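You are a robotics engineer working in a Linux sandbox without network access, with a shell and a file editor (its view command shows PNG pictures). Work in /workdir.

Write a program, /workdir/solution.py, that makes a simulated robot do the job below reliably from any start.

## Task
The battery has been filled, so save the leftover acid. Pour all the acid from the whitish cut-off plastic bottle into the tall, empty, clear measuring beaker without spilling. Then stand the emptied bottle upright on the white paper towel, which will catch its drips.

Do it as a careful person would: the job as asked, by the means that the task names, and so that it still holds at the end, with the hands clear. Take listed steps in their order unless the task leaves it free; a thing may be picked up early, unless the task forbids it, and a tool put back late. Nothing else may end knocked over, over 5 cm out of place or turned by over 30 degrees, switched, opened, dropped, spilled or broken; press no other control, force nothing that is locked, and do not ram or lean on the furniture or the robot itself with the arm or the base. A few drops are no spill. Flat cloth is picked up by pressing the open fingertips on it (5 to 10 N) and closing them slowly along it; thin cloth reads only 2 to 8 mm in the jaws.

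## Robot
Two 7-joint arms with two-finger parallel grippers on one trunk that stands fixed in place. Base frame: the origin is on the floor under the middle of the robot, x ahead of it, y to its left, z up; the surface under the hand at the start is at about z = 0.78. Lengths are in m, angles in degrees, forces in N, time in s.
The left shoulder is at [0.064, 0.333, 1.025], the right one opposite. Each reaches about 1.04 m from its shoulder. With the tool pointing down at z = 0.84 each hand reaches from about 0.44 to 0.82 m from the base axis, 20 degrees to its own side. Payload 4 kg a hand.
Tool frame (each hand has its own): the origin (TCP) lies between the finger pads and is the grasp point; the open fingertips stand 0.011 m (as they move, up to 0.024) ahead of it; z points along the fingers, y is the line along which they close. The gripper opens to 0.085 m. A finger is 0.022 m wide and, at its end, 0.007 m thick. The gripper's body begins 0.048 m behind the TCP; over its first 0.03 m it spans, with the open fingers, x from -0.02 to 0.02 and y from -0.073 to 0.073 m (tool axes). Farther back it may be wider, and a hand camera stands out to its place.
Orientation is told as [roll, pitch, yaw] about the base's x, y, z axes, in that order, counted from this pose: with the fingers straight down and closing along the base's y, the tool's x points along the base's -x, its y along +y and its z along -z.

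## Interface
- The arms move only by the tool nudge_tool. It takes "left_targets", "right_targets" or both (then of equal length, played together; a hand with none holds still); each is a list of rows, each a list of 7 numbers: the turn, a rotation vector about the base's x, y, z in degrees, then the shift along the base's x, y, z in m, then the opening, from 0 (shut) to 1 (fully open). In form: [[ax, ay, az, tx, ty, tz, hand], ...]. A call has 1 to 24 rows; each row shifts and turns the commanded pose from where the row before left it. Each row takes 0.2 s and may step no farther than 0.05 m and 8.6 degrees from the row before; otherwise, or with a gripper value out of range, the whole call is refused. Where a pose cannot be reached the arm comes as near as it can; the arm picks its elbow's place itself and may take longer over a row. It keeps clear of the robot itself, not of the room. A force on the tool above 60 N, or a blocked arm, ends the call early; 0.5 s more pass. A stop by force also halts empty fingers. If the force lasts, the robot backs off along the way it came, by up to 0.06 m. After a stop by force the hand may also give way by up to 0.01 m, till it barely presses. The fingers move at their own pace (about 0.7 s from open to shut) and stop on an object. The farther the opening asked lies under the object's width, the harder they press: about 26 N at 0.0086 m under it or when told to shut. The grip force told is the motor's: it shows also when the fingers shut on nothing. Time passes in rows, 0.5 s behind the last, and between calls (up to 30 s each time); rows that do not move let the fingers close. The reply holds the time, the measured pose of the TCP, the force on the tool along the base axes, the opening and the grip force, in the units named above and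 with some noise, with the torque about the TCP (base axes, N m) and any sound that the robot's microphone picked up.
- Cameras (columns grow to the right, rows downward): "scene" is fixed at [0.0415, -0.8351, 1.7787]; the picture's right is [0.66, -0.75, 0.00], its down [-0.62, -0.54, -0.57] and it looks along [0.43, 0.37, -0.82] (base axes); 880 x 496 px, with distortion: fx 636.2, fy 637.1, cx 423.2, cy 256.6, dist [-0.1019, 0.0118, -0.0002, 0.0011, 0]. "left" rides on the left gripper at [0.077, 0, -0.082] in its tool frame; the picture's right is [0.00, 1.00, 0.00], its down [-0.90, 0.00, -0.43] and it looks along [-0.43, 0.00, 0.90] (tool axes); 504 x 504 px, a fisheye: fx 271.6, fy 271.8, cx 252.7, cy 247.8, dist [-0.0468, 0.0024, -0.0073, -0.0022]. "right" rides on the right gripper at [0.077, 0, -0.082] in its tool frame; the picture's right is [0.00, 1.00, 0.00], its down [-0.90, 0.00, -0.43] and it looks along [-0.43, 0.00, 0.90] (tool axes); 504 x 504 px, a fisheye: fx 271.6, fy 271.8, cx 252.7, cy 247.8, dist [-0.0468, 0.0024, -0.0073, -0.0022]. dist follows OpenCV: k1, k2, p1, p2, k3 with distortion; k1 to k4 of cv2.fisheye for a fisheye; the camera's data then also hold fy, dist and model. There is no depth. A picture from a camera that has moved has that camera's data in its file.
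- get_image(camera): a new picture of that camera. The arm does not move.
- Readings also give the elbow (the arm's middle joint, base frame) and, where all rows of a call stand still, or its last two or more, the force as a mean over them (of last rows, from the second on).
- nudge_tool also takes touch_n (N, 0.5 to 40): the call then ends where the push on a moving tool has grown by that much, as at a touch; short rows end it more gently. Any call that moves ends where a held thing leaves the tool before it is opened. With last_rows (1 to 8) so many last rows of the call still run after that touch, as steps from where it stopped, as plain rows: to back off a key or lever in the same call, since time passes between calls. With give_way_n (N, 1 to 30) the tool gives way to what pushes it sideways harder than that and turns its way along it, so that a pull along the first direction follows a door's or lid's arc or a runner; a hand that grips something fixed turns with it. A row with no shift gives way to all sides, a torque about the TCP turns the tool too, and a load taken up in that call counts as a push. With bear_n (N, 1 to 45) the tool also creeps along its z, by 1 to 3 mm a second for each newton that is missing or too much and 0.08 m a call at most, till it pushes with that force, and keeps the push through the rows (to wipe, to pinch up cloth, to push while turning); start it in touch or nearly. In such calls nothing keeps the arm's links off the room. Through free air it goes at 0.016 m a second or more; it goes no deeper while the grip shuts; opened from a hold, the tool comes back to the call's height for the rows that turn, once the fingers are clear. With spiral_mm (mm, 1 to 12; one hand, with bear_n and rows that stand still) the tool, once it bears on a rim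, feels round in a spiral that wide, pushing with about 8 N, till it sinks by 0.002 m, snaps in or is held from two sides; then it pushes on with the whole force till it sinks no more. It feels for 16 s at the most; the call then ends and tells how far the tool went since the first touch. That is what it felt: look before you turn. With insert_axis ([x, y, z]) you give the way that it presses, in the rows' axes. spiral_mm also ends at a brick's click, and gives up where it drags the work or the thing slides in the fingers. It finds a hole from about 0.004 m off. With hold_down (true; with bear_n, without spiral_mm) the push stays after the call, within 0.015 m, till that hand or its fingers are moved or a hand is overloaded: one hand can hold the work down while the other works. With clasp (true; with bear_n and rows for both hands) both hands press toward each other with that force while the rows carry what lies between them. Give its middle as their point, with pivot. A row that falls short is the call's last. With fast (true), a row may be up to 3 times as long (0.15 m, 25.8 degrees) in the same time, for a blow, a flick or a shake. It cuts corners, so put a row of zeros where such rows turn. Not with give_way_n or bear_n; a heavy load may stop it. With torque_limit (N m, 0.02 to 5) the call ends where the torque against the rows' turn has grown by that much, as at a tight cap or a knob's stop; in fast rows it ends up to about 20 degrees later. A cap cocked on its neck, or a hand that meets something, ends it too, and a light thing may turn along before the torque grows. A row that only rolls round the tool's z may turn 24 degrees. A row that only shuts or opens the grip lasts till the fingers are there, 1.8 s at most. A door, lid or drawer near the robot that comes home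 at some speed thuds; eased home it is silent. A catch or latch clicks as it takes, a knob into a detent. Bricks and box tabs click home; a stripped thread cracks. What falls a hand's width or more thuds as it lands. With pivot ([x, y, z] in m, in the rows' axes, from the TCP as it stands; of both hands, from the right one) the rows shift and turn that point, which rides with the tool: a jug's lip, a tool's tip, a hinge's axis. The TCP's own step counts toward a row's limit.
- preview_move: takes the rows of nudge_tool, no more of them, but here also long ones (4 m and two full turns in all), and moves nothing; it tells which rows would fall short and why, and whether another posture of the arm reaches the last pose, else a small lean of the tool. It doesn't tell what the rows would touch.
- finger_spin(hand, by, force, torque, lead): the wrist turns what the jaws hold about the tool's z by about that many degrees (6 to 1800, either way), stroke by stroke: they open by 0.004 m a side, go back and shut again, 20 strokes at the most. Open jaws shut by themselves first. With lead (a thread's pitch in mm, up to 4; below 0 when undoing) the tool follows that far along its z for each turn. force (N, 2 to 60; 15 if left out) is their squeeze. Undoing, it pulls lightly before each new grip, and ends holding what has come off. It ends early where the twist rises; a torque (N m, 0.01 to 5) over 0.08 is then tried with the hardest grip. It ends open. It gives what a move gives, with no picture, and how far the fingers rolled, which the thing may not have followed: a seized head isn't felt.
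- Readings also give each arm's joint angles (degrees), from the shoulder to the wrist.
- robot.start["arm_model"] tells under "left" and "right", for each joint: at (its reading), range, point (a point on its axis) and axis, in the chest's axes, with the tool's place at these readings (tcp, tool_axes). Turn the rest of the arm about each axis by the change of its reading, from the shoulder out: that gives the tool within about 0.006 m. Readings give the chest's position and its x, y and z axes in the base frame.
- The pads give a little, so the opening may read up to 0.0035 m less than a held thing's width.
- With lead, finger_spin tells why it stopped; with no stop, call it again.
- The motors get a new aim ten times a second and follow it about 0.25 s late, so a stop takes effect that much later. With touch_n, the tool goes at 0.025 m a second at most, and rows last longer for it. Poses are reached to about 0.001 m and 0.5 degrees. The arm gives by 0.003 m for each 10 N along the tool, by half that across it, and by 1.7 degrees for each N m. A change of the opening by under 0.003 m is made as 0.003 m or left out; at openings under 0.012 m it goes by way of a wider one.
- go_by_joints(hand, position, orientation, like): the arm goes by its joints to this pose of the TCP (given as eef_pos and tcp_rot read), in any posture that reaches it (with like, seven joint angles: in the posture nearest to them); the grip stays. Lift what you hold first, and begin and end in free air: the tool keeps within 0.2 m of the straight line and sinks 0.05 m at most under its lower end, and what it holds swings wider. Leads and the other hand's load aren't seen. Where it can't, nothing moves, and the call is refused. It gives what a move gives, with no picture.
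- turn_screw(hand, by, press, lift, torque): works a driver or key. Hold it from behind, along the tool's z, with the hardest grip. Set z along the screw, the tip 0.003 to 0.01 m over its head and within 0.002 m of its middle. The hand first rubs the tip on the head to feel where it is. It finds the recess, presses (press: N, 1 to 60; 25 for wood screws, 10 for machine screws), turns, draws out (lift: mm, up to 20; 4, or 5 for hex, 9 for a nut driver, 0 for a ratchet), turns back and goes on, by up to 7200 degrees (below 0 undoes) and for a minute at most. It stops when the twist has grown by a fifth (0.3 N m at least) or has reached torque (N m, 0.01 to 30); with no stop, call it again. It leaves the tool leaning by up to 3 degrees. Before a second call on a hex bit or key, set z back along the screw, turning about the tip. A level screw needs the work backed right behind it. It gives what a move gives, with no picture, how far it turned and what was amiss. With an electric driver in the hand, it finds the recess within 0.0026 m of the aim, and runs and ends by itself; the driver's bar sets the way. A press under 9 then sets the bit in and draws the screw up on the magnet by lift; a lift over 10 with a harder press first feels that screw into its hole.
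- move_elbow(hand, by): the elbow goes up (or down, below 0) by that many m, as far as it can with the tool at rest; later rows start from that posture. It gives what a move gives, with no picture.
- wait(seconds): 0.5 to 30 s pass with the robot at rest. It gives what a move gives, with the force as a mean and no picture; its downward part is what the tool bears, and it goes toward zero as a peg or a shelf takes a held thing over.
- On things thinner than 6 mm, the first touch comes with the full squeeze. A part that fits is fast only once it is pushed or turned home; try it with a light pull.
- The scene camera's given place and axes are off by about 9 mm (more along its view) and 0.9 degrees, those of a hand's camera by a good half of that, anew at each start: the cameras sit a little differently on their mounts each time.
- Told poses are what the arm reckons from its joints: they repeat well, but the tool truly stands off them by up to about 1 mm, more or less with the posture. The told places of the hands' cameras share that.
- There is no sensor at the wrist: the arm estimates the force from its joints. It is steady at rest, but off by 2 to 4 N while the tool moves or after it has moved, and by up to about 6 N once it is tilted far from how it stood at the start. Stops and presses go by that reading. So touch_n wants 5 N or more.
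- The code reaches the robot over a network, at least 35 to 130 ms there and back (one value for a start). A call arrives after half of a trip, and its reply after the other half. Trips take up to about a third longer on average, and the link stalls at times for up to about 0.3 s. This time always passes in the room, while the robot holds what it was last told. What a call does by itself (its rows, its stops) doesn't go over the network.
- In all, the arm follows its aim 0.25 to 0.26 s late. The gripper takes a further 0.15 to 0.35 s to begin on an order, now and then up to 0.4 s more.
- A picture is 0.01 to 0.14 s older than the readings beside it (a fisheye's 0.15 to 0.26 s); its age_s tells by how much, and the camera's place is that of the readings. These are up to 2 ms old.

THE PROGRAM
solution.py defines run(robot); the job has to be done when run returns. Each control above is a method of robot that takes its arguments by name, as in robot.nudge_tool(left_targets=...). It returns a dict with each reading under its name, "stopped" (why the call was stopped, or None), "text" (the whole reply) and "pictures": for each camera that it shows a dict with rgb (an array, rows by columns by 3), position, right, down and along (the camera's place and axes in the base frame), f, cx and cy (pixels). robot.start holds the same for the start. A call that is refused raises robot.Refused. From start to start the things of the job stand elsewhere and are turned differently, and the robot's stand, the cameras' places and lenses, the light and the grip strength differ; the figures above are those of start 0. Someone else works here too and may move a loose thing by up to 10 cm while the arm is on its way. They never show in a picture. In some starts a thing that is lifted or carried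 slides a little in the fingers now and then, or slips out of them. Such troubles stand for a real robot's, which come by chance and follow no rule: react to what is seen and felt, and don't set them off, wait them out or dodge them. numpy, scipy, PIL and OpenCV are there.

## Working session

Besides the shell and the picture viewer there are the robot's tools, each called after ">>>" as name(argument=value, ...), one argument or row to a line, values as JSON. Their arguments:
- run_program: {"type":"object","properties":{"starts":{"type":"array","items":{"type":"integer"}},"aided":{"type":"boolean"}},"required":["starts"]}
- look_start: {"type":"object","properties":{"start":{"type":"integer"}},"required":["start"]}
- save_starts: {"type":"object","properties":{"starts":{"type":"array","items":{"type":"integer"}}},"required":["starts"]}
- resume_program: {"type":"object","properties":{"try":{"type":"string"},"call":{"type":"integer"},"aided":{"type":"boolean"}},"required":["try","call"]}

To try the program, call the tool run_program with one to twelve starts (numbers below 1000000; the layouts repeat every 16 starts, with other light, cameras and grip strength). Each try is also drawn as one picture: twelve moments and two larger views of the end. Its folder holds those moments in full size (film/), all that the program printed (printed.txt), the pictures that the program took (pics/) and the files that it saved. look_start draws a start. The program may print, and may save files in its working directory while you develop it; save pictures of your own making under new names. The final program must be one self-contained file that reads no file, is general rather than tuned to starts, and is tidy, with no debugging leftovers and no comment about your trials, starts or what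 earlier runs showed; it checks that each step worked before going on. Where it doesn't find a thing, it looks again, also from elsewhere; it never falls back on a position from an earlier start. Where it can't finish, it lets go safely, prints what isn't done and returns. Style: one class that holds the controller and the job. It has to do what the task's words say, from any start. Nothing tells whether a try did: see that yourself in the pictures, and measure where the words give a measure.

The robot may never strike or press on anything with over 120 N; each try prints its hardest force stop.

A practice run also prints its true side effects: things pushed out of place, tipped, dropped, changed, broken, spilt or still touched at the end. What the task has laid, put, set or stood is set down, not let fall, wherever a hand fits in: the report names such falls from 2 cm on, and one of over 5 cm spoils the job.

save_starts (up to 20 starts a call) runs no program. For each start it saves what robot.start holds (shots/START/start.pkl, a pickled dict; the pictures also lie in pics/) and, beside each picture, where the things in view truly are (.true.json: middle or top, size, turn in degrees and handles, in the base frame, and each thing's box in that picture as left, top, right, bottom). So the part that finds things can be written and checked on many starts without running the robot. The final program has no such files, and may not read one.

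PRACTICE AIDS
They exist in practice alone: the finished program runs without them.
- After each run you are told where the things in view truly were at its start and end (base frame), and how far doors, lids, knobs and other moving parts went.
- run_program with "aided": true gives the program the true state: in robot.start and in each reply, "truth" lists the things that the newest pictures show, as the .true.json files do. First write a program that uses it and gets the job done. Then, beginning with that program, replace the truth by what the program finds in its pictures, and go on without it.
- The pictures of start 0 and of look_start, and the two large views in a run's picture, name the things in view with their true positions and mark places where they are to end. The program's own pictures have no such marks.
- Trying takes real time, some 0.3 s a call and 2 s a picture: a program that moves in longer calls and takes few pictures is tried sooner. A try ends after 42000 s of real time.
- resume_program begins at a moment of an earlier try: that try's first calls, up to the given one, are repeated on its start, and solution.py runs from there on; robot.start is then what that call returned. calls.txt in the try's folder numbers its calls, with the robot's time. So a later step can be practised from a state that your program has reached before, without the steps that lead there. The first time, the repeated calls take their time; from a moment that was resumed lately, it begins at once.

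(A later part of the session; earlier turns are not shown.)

>>> run_program(
  starts=[3],
  aided=true,
)

```text
start 3: the program ran to its end; ended at 80 s after 56 calls; force stops 0; side effects: none; picture: runs/002_start3/film.png
truly, at the start (base frame, m): cut-off plastic bottle middle [0.486, -0.399, 0.843], turned 86.0 degrees; tall measuring beaker middle [0.467, -0.655, 0.84], turned -180.0 degrees; white paper towel middle [0.38, -0.13, 0.781], its own corners [[0.318, -0.065, 0.783], [0.318, -0.195, 0.784], [0.442, -0.195, 0.78], [0.442, -0.066, 0.782]], 100% lying open; tarnished steel ruler middle [0.618, -0.5, 0.781], turned -91.0 degrees; white business card middle [0.568, -0.193, 0.78], turned 0.0 degrees; blue and yellow business card middle [0.568, -0.249, 0.78], turned 0.0 degrees
truly, at the end (base frame, m): cut-off plastic bottle middle [0.379, -0.132, 0.843], turned 84.0 degrees; tall measuring beaker middle [0.467, -0.655, 0.84], turned -180.0 degrees; white paper towel middle [0.38, -0.13, 0.781], its own corners [[0.318, -0.065, 0.783], [0.318, -0.195, 0.784], [0.442, -0.195, 0.78], [0.442, -0.066, 0.782]], 100% lying open; white business card middle [0.568, -0.193, 0.78], turned 0.0 degrees; blue and yellow business card middle [0.568, -0.249, 0.78], turned 0.0 degrees; blue T-handle wrench middle [0.664, -0.117, 0.786], turned -114.0 degrees; open motorcycle battery middle [0.711, -0.153, 0.824], turned -91.0 degrees; flat battery cover middle [0.781, -0.116, 0.781], turned -83.0 degrees
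truly, parts that move: wide syringe plunger slides from 0 (shut) to 42 (open) mm: -0 at the start, -0 to -0 on the way, -0 at the end; tweezers arm turns from 0 (shut) to 5 (open) degrees: -0 at the start, -0 to -0 on the way, -0 at the end; thin syringe plunger slides from 0 (shut) to 57 (open) mm: -0 at the start, -0 to -0 on the way, -0 at the end; voltmeter clip jaw turns from 0 (shut) to 27 (open) degrees: -0 at the start, -0 to -0 on the way, -0 at the end; voltmeter dial turns from 0 (shut) to 55 (open) degrees: 0 at the start, 0 to 0 on the way, 0 at the end
ng beaker', 'centre': [0.467, -0.655, 0.84], 'size': [0.09, 0.088, 0.12], 'yaw': -180.0, 'tilt': 0, 'foot_top_z': [0.78, 0.9]}
tilt 90 58.3 [0.4723, -0.5775, 0.9761] [-0.2, -15.5, 85.9] F [0.2, -0.3, -0.2] T [0.18, 0.07, 0.0] w 0.0681 20.7 q [-67.2, 43.5, -55.4, 75.7, -160.2, -81.0, 101.4]
: [[1.0, 0.0, 0.0], [0.0, 1.0, 0.0], [0.0, 0.0, 1.0]]
{'name': 'cut-off plastic bottle', 'centre': [0.472, -0.577, 0.963], 'size': [0.098, 0.072, 0.125], 'yaw': -85.0, 'tilt': 91, 'foot_top_z': [0.913, 1.013]} {'name': 'tall measuring beaker', 'centre': [0.467, -0.655, 0.84], 'size': [0.09, 0.088, 0.12], 'yaw': -180.0, 'tilt': 0, 'foot_top_z': [0.78, 0.9]}
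tilt 100 60.7 [0.4704, -0.5904, 0.9846] [0.0, -25.0, 86.0] F [1.4, -0.1, 0.6] T [0.19, 0.24, 0.1] w 0.0681 21.3 q [-71.4, 52.4, -64.6, 67.4, -158.7, -90.3, 101.6]
: [[1.0, 0.0, 0.0], [0.0, 1.0, 0.0], [0.0, 0.0, 1.0]]
{'name': 'cut-off plastic bottle', 'centre': [0.47, -0.588, 0.971], 'size': [0.098, 0.072, 0.125], 'yaw': -92.0, 'tilt': 100, 'foot_top_z': [0.912, 1.031]} {'name': 'tall measuring beaker', 'centre': [0.467, -0.655, 0.84], 'size': [0.09, 0.088, 0.12], 'yaw': -180.0, 'tilt': 0, 'foot_top_z': [0.78, 0.9]}
tilt 115 64.2 [0.4703, -0.6137, 0.9976] [0.2, -40.2, 85.7] F [1.6, 0.2, -0.5] T [0.03, 0.24, 0.14] w 0.0681 21.2 q [-71.8, 63.6, -70.3, 51.9, -161.3, -104.3, 103.9]
: [[1.0, 0.0, 0.0], [0.0, 1.0, 0.0], [0.0, 0.0, 1.0]]
{'name': 'cut-off plastic bottle', 'centre': [0.47, -0.608, 0.985], 'size': [0.098, 0.072, 0.125], 'yaw': -93.0, 'tilt': 115, 'foot_top_z': [0.914, 1.057]} {'name': 'tall measuring beaker', 'centre': [0.467, -0.655, 0.84], 'size': [0.09, 0.088, 0.12], 'yaw': -180.0, 'tilt': 0, 'foot_top_z': [0.78, 0.9]}
back 70.9 [0.4748, -0.5293, 0.8665] [0.1, 75.1, 86.2] F [-0.3, -2.3, 4.1] T [0.7, -0.03, -0.05] w 0.0681 20.5 q [-2.8, 61.6, -23.4, 104.9, -100.5, -98.1, 11.0]
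over 74.5 [0.3799, -0.1179, 0.8617] [0.3, 75.1, 86.4] F [0.2, -4.6, 3.1] T [0.63, -0.08, -0.12] w 0.0681 20.8 q [52.0, 70.7, -9.1, 65.8, -143.7, -116.2, 17.2]
STOP stopped in row 9 (right hand): the force on the tool changed by as much as was asked; the commanded pose now lies on the row's line, as far along as the tool got
down 76.8 [0.3809, -0.1182, 0.843] [-0.9, 74.8, 85.2] F [-1.0, -3.6, 4.3] T [0.55, -0.14, -0.03] w 0.0681 21.1 q [51.9, 72.6, -9.1, 65.1, -143.6, -115.0, 16.3]
open 77.9 [0.3809, -0.1183, 0.8429] [-0.8, 74.8, 85.3] F [-0.9, -3.6, 3.4] T [0.55, -0.18, 0.0] w 0.0849 0.0 q [51.9, 72.6, -9.1, 65.1, -143.6, -115.0, 16.3]
```

```bash
cd /workdir/runs/002_start3; ls . pics film; cut -c1-420 printed.txt; cat calls.txt | cut -c1-150 | head -30
```

```text
.:
calls.txt
film
film.png
pics
printed.txt
solution.py

film:
00_0s.png
01_25s.png
02_30s.png
03_41s.png
04_46s.png
05_51s.png
06_53s.png
07_58s.png
08_61s.png
09_69s.png
10_74s.png
11_80s.png

pics:
000_left.json
000_left.png
000_right.json
000_right.png
000_scene.json
000_scene.png
004_right.json
004_right.png
007_right.json
007_right.png
009_right.json
009_right.png
024_right.json
024_right.png
027_right.json
027_right.png
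030_right.json
030_right.png
032_right.json
032_right.png
033_scene.json
033_scene.png
035_right.json
035_right.png
036_scene.json
036_scene.png
038_right.json
038_right.png
039_scene.json
039_scene.png
041_right.json
041_right.png
042_scene.json
042_scene.png
044_right.json
044_right.png
045_scene.json
045_scene.png
047_right.json
047_right.png
048_scene.json
048_scene.png
050_right.json
050_right.png
051_scene.json
051_scene.png
053_right.json
053_right.png
054_scene.json
054_scene.png
064_right.json
064_right.png
[{'name': 'cut-off plastic bottle', 'centre': [0.486, -0.399, 0.843], 'size': [0.098, 0.072, 0.125], 'yaw': 86.0, 'tilt': 0, 'foot_top_z': [0.78, 0.905]}, {'name': 'tall measuring beaker', 'centre': [0.467, -0.655, 0.84], 'size': [0.09, 0.088, 0.12], 'yaw': -180.0, 'tilt': 0, 'foot_top_z': [0.78, 0.9]}, {'name': 'white paper towel', 'centre': [0.38, -0.13, 0.781], 'corners': [[0.442, -0.195, 0.78], [0.442, -0.066, 0.
time_s: 3.7
left_eef_pos: [0.4199, 0.3607, 1.2004]
left_tcp_rot: [-0.1, 0.0, 0.0]
left_contact_force: [0.5, 0.7, 0.0]
left_torque: [-0.04, 0.1, -0.02]
left_grip_width: 0.0852
left_finger_force: 0.1
left_joint angles: [-43.1, 12.1, -50.7, 68.9, 9.6, 103.2, 175.3]
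left_elbow: [0.1159, 0.393, 1.4371]
right_eef_pos: [0.4304, -0.4559, 1.1516]
right_tcp_rot: [-0.2, 0.0, 0.1]
right_contact_force: [0.1, -0.3, 0.5]
right_torque: [0.12, -0.01, 0.01]
right_grip_width: 0.0852
right_finger_force: 0.1
right_joint angles: [25.5, 14.6, 60.7, 76.7, -12.7, 95.7, -146.8]
right_elbow: [0.1652, -0.29, 1.4309]
left joints allow a turn about the tool's z of: [0.0, -360.0]
chest position: [-0.0, 0.0, 1.0249]
chest axes: [[1.0, 0.0, 0.0], [0.0, 1.0, 0.0], [0.0, 0.0, 1.0]]
dict_keys(['stopped', 'text', 'time_s', 'left_eef_pos', 'left_tcp_rot', 'left_contact_force', 'left_torque', 'left_grip_width', 'left_finger_force', 'left_joint angles', 'left_elbow', 'right_eef_pos', 'right_tcp_rot', 'right_contact_force', 'right_torque', 'right_grip_width', 'right_finger_force', 'right_joint angles', 'right_elbow', "left joints allow a turn about the tool's z of", 'chest position', 'chest axes', 't
time_s: 19.5
left_eef_pos: [0.4199, 0.3604, 1.2001]
left_tcp_rot: [0.0, 0.1, 0.0]
left_contact_force: [0.4, 0.4, -0.3]
left_torque: [0.02, 0.02, 0.03]
left_grip_width: 0.0852
left_finger_force: 0.0
left_joint angles: [-42.9, 12.1, -50.5, 68.9, 9.6, 103.2, 175.3]
left_elbow: [0.1162, 0.3921, 1.437]
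right_eef_pos: [0.4937, -0.2912, 1.0178]
right_tcp_rot: [-0.3, 74.8, 85.5]
right_contact_force: [-0.9, -2.5, 3.1]
right_torque: [0.45, -0.14, -0.03]
right_grip_width: 0.0852
right_finger_force: 0.0
right_joint angles: [44.0, 50.2, 13.9, 79.4, -135.1, -103.2, 44.0]
right_elbow: [0.2969, -0.1091, 1.293]
chest position: [-0.0, 0.0, 1.0249]
chest axes: [[1.0, 0.0, 0.0], [0.0, 1.0, 0.0], [0.0, 0.0, 1.0]]
taken dict_keys(['stopped', 'text', 'taken', 'truth', 'pictures'])
{'stopped': None, 'text': 'right hand would fall short: row 3 (row 3: joint 4 at its end (1 is at the shoulder); short by 0.688 m and 0.0 degrees; no clear posture reaches the last pose from here)', 'right hand would fall short': 'row 3 (row 3: joint 4 at its end (1 is at the shoulder); short by 0.688 m and 0.0 degrees; no clear posture reaches the last pose from here)', 'truth': [{'name': 'cut-off plastic bottle', '
pre 21.1 [0.4937, -0.29, 0.8679] [-0.4, 75.3, 85.6] F [-0.6, -2.6, 3.8] T [0.53, -0.24, -0.02] w 0.0852 0.0 q [43.3, 65.5, 12.3, 79.3, -139.0, -93.7, 32.5]
at 23.1 [0.4866, -0.3882, 0.8419] [0.0, 75.1, 86.0] F [0.2, -1.2, 2.4] T [0.45, -0.14, -0.21] w 0.0852 0.1 q [37.3, 64.8, 14.8, 92.1, -133.7, -80.1, 27.4]
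wait 24.7 [0.4867, -0.3877, 0.8421] [-0.2, 75.1, 85.9] F [0.0, -1.2, 2.3] T [0.44, -0.14, -0.18] w 0.0852 0.0 q [37.4, 64.8, 14.8, 92.0, -133.7, -80.1, 27.4]
close 0.076 27.0 [0.4867, -0.3872, 0.8421] [1.2, 74.7, 87.2] F [-0.2, -1.5, 1.5] T [0.33, -0.19, -0.16] w 0.0765 0.0 q [37.2, 64.6, 14.6, 92.1, -133.8, -80.0, 27.8]
close 0.072 29.2 [0.4867, -0.3872, 0.842] [-0.2, 75.1, 85.9] F [0.0, -1.4, 1.2] T [0.29, -0.21, -0.2] w 0.0723 0.0 q [37.4, 64.8, 14.8, 92.0, -133.7, -80.1, 27.4]
close 0.069 31.5 [0.4876, -0.3864, 0.8418] [-0.2, 75.1, 85.9] F [0.3, -1.8, 1.6] T [0.26, -0.07, -0.11] w 0.0696 1.6 q [37.4, 64.9, 14.8, 91.8, -133.7, -80.2, 27.4]
close 0.066 33.8 [0.486, -0.3864, 0.8422] [-0.4, 75.1, 85.7] F [0.3, -1.7, 2.4] T [0.36, -0.07, -0.21] w 0.0684 13.4 q [37.5, 64.8, 14.7, 92.1, -133.8, -80.2, 27.2]
close 0.063 36.3 [0.4869, -0.3874, 0.8423] [-0.2, 74.9, 85.3] F [-0.2, -1.7, 1.7] T [0.16, -0.17, -0.01] w 0.0681 23.1 q [37.1, 64.8, 14.7, 91.6, -134.0, -80.4, 27.6]
lift 38.9 [0.4864, -0.3874, 0.8615] [-0.2, 74.9, 85.9] F [-1.2, -2.2, -2.7] T [0.42, -0.13, 0.12] w 0.0675 22.5 q [37.3, 62.2, 14.7, 92.9, -133.3, -81.0, 28.5]
{'name': 'cut-off plastic bottle', 'centre': [0.485, -0.4, 0.862], 'size': [0.098, 0.072, 0.125], 'yaw': 86.0, 'tilt': 0, 'foot_top_z': [0.799, 0.925]}
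carry 41.5 [0.4757, -0.5295, 0.8661] [-0.2, 74.8, 85.9] F [-0.3, -0.2, -0.5] T [0.54, -0.06, -0.09] w 0.0675 22.2 q [27.1, 59.6, 21.5, 106.0, -120.7, -65.0, 23.7]
tilt 40 46.0 [0.4756, -0.5329, 0.9217] [-0.4, 34.9, 86.1] F [-0.6, -0.2, -2.4] T [0.22, -0.04, 0.06] w 0.0675 22.6 q [1.7, 28.4, 7.5, 105.9, -139.1, -52.6, 63.7]
: [[1.0, 0.0, -0.0001], [0.0, 1.0, 0.0001], [0.0001, -0.0001, 1.0]]
{'name': 'cut-off plastic bottle', 'centre': [0.474, -0.543, 0.913], 'size': [0.098, 0.072, 0.125], 'yaw': 86.0, 'tilt': 40, 'foot_top_z': [0.834, 0.993]} {'name': 'tall measuring beaker', 'centre': [0.467, -0.655, 0.84], 'size': [0.09, 0.088, 0.12], 'yaw': -180.0, 'tilt': 0, 'foot_top_z': [0.78, 0.9]}
tilt 50 48.5 [0.4749, -0.5376, 0.9329] [0.1, 24.8, 86.0] F [-0.1, 0.8, -3.0] T [-0.01, -0.04, 0.08] w 0.0675 22.2 q [-8.7, 25.5, 2.5, 101.8, -150.2, -53.5, 78.8]
: [[1.0, 0.0, -0.0001], [0.0, 1.0, 0.0001], [0.0001, -0.0001, 1.0]]
{'name': 'cut-off plastic bottle', 'centre': [0.474, -0.546, 0.923], 'size': [0.098, 0.072, 0.125], 'yaw': 85.0, 'tilt': 50, 'foot_top_z': [0.845, 1.001]} {'name': 'tall measuring beaker', 'centre': [0.467, -0.655, 0.84], 'size': [0.09, 0.088, 0.12], 'yaw': -180.0, 'tilt': 0, 'foot_top_z': [0.78, 0.9]}
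tilt 60 50.9 [0.4741, -0.5444, 0.946] [-0.1, 15.0, 86.3] F [-0.9, 0.0, -3.2] T [0.13, -0.14, -0.08] w 0.0675 22.1 q [-17.9, 24.1, 0.0, 97.4, -162.3, -56.0, 94.6]
: [[1.0, 0.0, -0.0001], [0.0, 1.0, 0.0001], [0.0001, -0.0001, 1.0]]
{'name': 'cut-off plastic bottle', 'centre': [0.473, -0.551, 0.935], 'size': [0.098, 0.072, 0.125], 'yaw': 86.0, 'tilt': 60, 'foot_top_z': [0.861, 1.009]} {'name': 'tall measuring beaker', 'centre': [0.467, -0.655, 0.84], 'size': [0.09, 0.088, 0.12], 'yaw': -180.0, 'tilt': 0, 'foot_top_z': [0.78, 0.9]}
tilt 70 53.4 [0.4734, -0.5554, 0.9563] [0.0, 4.8, 85.8] F [-0.5, -0.7, -1.3] T [0.19, -0.04, 0.04] w 0.0675 22.4 q [-36.4, 26.3, -15.7, 90.9, -167.1, -62.7, 102.3]
: [[1.0, 0.0, 0.0], [0.0, 1.0, 0.0001], [0.0, -0.0001, 1.0]]
{'name': 'cut-off plastic bottle', 'centre': [0.473, -0.56, 0.944], 'size': [0.098, 0.072, 0.125], 'yaw': 85.0, 'tilt': 70, 'foot_top_z': [0.876, 1.011]} {'name': 'tall measuring beaker', 'centre': [0.467, -0.655, 0.84], 'size': [0.09, 0.088, 0.12], 'yaw': -180.0, 'tilt': 0, 'foot_top_z': [0.78, 0.9]}
tilt 80 55.8 [0.4724, -0.5646, 0.9669] [-0.1, -4.8, 86.0] F [0.7, 0.5, -1.6] T [-0.06, 0.17, 0.04] w 0.0681 22.0 q [-54.4, 32.4, -36.1, 84.2, -165.3, -70.7, 103.5]
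: [[1.0, 0.0, 0.0], [0.0, 1.0, 0.0], [0.0, 0.0, 1.0]]
{'name': 'cut-off plastic bottle', 'centre': [0.472, -0.567, 0.954], 'size': [0.098, 0.072, 0.125], 'yaw': 85.0, 'tilt': 80, 'foot_top_z': [0.894, 1.013]} {'name': 'tall measuring beaker', 'centre': [0.467, -0.655, 0.84], 'size': [0.09, 0.088, 0.12], 'yaw': -180.0, 'tilt': 0, 'foot_top_z': [0.78, 0.9]}
tilt 90 58.3 [0.4723, -0.5775, 0.9761] [-0.2, -15.5, 85.9] F [0.2, -0.3, -0.2] T [0.18, 0.07, 0.0] w 0.0681 20.7 q [-67.2, 43.5, -55.4, 75.7, -160.2, -81.0, 101.4]
: [[1.0, 0.0, 0.0], [0.0, 1.0, 0.0], [0.0, 0.0, 1.0]]
{'name': 'cut-off plastic bottle', 'centre': [0.472, -0.577, 0.963], 'size': [0.098, 0.072, 0.125], 'yaw': -85.0, 'tilt': 91, 'foot_top_z': [0.913, 1.013]} {'name': 'tall measuring beaker', 'centre': [0.467, -0.655, 0.84], 'size': [0.09, 0.088, 0.12], 'yaw': -180.0, 'tilt': 0, 'foot_top_z': [0.78, 0.9]}
tilt 100 60.7 [0.4704, -0.5904, 0.9846] [0.0, -25.0, 86.0] F [1.4, -0.1, 0.6] T [0.19, 0.24, 0.1] w 0.0681 21.3 q [-71.4, 52.4, -64.6, 67.4, -158.7, -90.3, 101.6]
: [[1.0, 0.0, 0.0], [0.0, 1.0, 0.0], [0.0, 0.0, 1.0]]
{'name': 'cut-off plastic bottle', 'centre': [0.47, -0.588, 0.971], 'size': [0.098, 0.072, 0.125], 'yaw': -92.0, 'tilt': 100, 'foot_top_z': [0.912, 1.031]} {'name': 'tall measuring beaker', 'centre': [0.467, -0.655, 0.84], 'size': [0.09, 0.088, 0.12], 'yaw': -180.0, 'tilt': 0, 'foot_top_z': [0.78, 0.9]}
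tilt 115 64.2 [0.4703, -0.6137, 0.9976] [0.2, -40.2, 85.7] F [1.6, 0.2, -0.5] T [0.03, 0.24, 0.14] w 0.0681 21.2 q [-71.8, 63.6, -70.3, 51.9, -161.3, -104.3, 103.9]
: [[1.0, 0.0, 0.0], [0.0, 1.0, 0.0], [0.0, 0.0, 1.0]]
{'name': 'cut-off plastic bottle', 'centre': [0.47, -0.608, 0.985], 'size': [0.098, 0.072, 0.125], 'yaw': -93.0, 'tilt': 115, 'foot_top_z': [0.914, 1.057]} {'name': 'tall measuring beaker', 'centre': [0.467, -0.655, 0.84], 'size': [0.09, 0.088, 0.12], 'yaw': -180.0, 'tilt': 0, 'foot_top_z': [0.78, 0.9]}
back 70.9 [0.4748, -0.5293, 0.8665] [0.1, 75.1, 86.2] F [-0.3, -2.3, 4.1] T [0.7, -0.03, -0.05] w 0.0681 20.5 q [-2.8, 61.6, -23.4, 104.9, -100.5, -98.1, 11.0]
over 74.5 [0.3799, -0.1179, 0.8617] [0.3, 75.1, 86.4] F [0.2, -4.6, 3.1] T [0.63, -0.08, -0.12] w 0.0681 20.8 q [52.0, 70.7, -9.1, 65.8, -143.7, -116.2, 17.2]
STOP stopped in row 9 (right hand): the force on the tool changed by as much as was asked; the commanded pose now lies on the row's line, as far along as the tool got
down 76.8 [0.3809, -0.1182, 0.843] [-0.9, 74.8, 85.2] F [-1.0, -3.6, 4.3] T [0.55, -0.14, -0.03] w 0.0681 21.1 q [51.9, 72.6, -9.1, 65.1, -143.6, -115.0, 16.3]
open 77.9 [0.3809, -0.1183, 0.8429] [-0.8, 74.8, 85.3] F [-0.9, -3.6, 3.4] T [0.55, -0.18, 0.0] w 0.0849 0.0 q [51.9, 72.6, -9.1, 65.1, -143.6, -115.0, 16.3]
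1 3.7 s nudge_tool
2 19.5 s go_by_joints
3 19.5 s get_image
4 19.6 s preview_move
5 21.1 s nudge_tool
6 21.1 s get_image
7 23.1 s nudge_tool
8 23.1 s get_image
9 24.7 s wait
10 25.9 s nudge_tool
11 27.0 s wait
12 28.2 s nudge_tool
13 29.2 s wait
14 30.5 s nudge_tool
15 31.5 s wait
16 32.8 s nudge_tool
17 33.8 s wait
18 35.3 s nudge_tool
19 36.3 s wait
20 36.4 s get_image
21 37.3 s nudge_tool
22 38.9 s wait
23 38.9 s get_image
24 41.5 s nudge_tool
25 41.5 s get_image
26 46.0 s nudge_tool
27 46.1 s get_image
28 46.1 s get_image
29 48.5 s nudge_tool
30 48.5 s get_image
```

View /workdir/runs/002_start3/film.png

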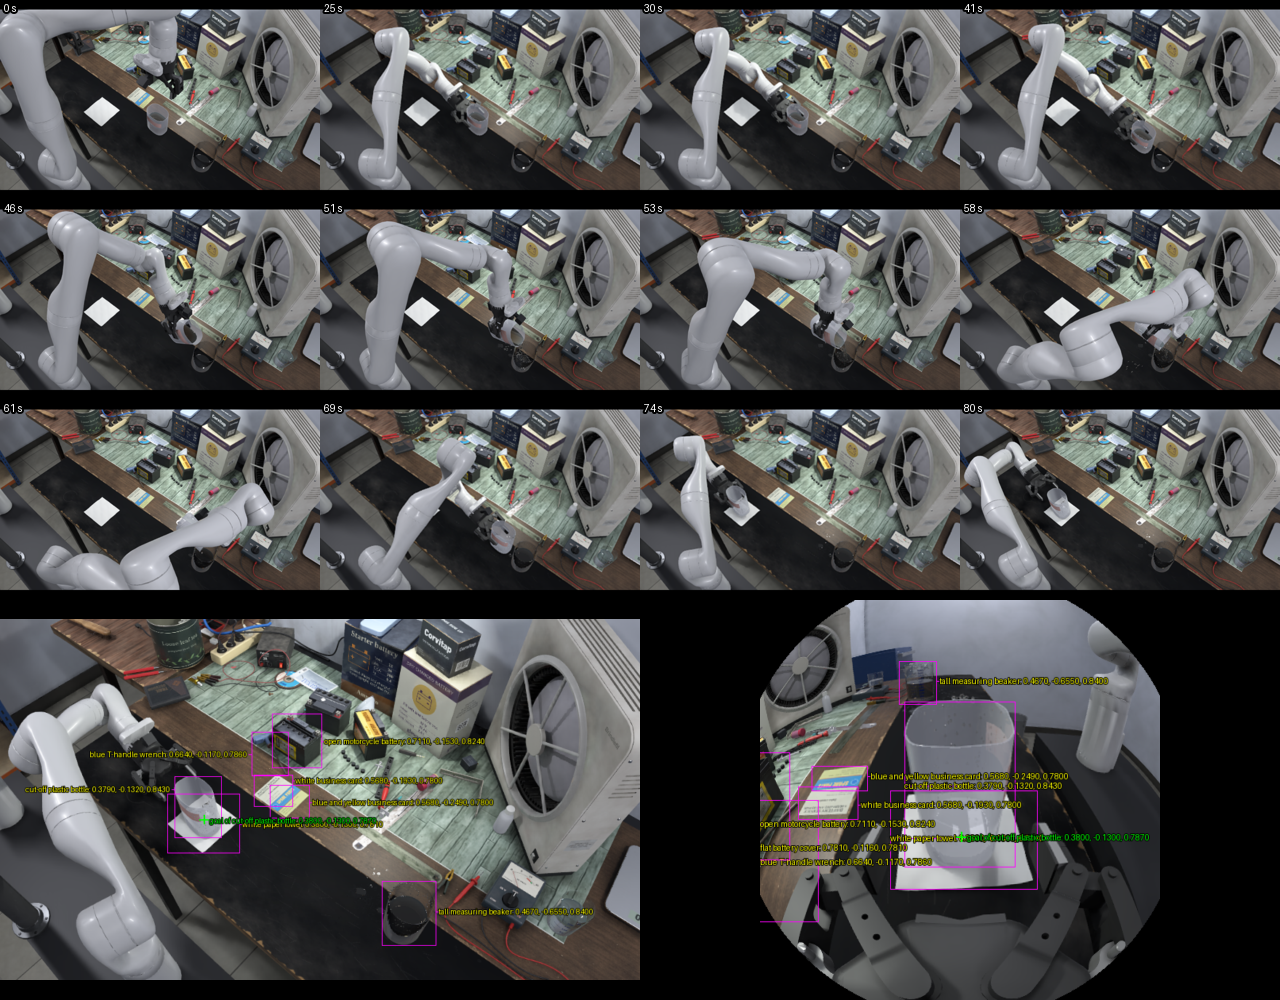

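```bash
cd /workdir/dev; cat > mont.py <<'E'
import sys,glob
from PIL import Image,ImageDraw
import numpy as np
def mont(files,out,n=4,scale=1,gamma=1,crop=None):
    ims=[Image.open(f).convert('RGB') for f in files]
    if crop: ims=[i.crop(crop) for i in ims]
    ims=[i.resize((int(i.width*scale),int(i.height*scale)),Image.BICUBIC) for i in ims]
    w=max(i.width for i in ims);h=max(i.height for i in ims)
    M=Image.new('RGB',(w*n,h*((len(ims)+n-1)//n)))
    for j,(i,f) in enumerate(zip(ims,files)):
        i=Image.fromarray((255*(np.array(i)/255.)**gamma).astype('uint8'))
        ImageDraw.Draw(i).text((3,3),'/'.join(f.split('/')[-3::2]),fill=(255,255,0))
        M.paste(i,((j%n)*w,(j//n)*h))
    M.save(out)
if __name__=='__main__':
    mont(sys.argv[4:],'/workdir/pics/m.png',int(sys.argv[1]),float(sys.argv[2]),float(sys.argv[3]))
E
python3 mont.py 4 0.95 0.8 ../runs/002_start3/pics/0*_right.png; cp ../pics/m.png ../pics/m1.png
```

```text
(no output)
```

View /workdir/pics/m1.png

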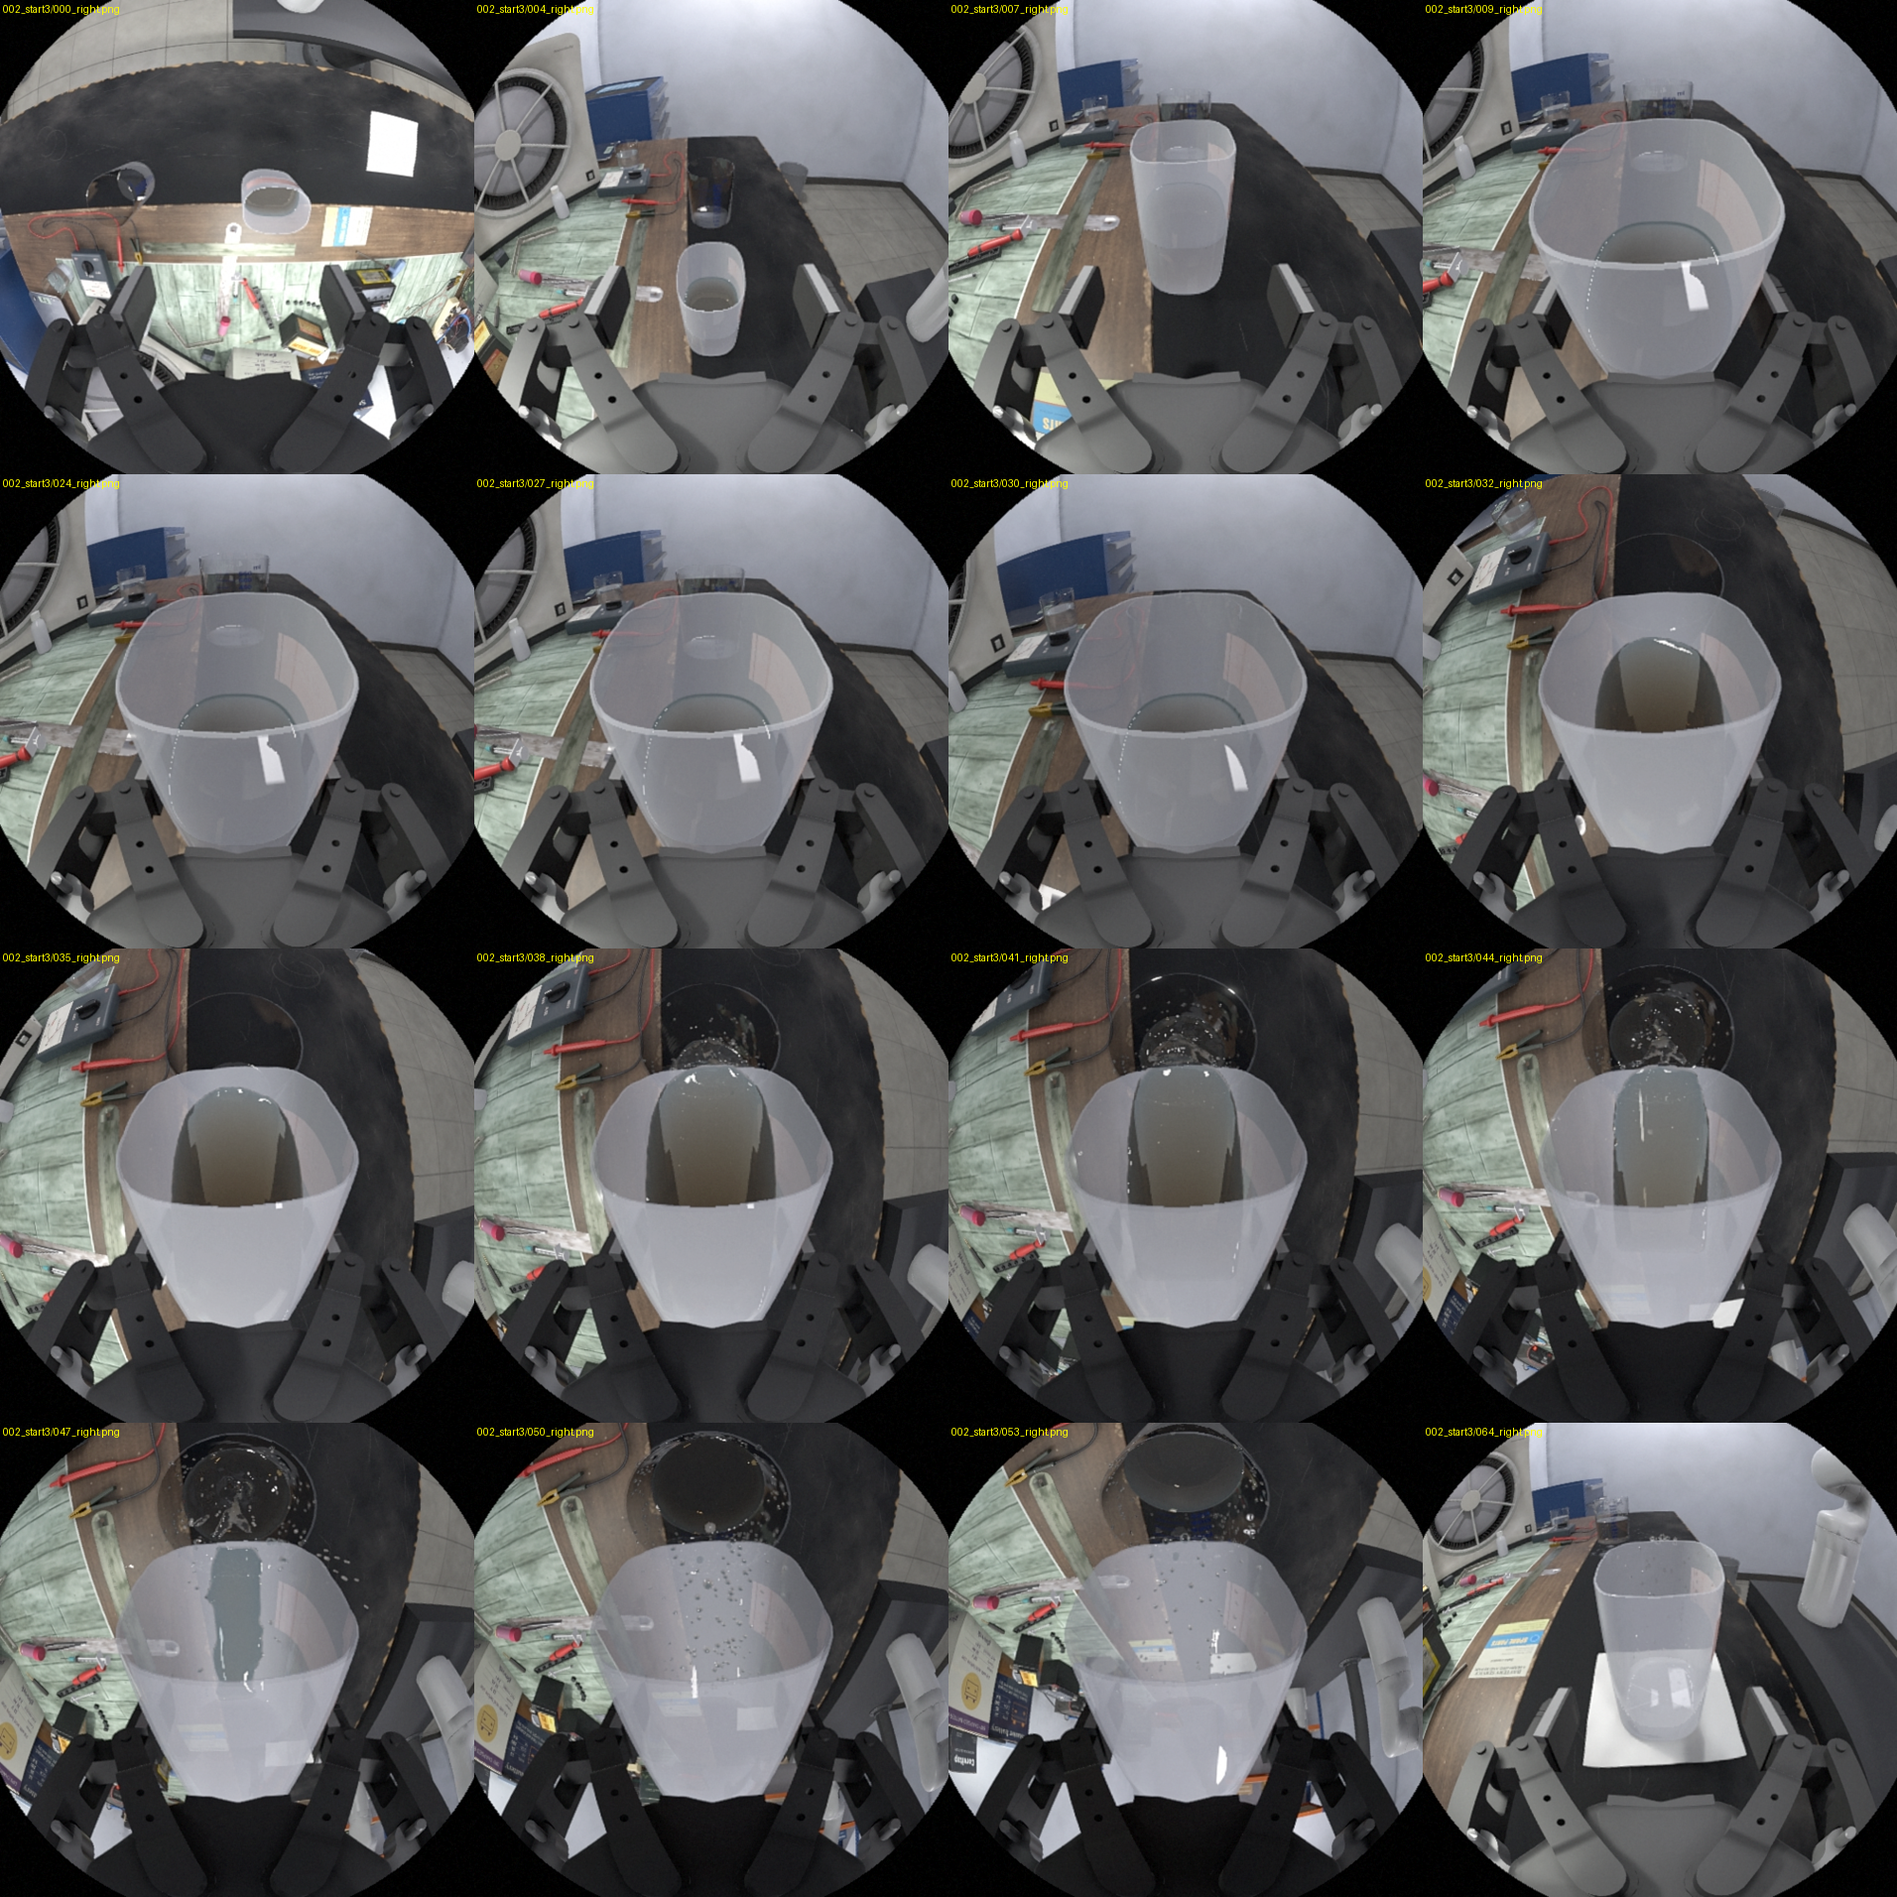

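View /workdir/runs/002_start3/film/11_80s.png

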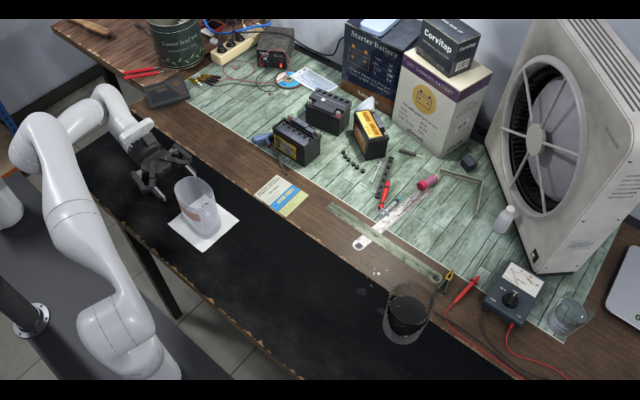

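```bash
cd /workdir/dev; python3 -c "
from mont import *
d='../runs/002_start3/pics/'
mont([d+f'{i:03d}_right.png' for i in (38,41,44,47,50,53)],'../pics/m1.png',2,3,0.65,(110,0,420,200))
mont([d+f'{i:03d}_scene.png' for i in (36,39,42,45,48,51)],'../pics/m2.png',3,3,0.65,(450,260,650,470))
"
```

```text
(no output)
```

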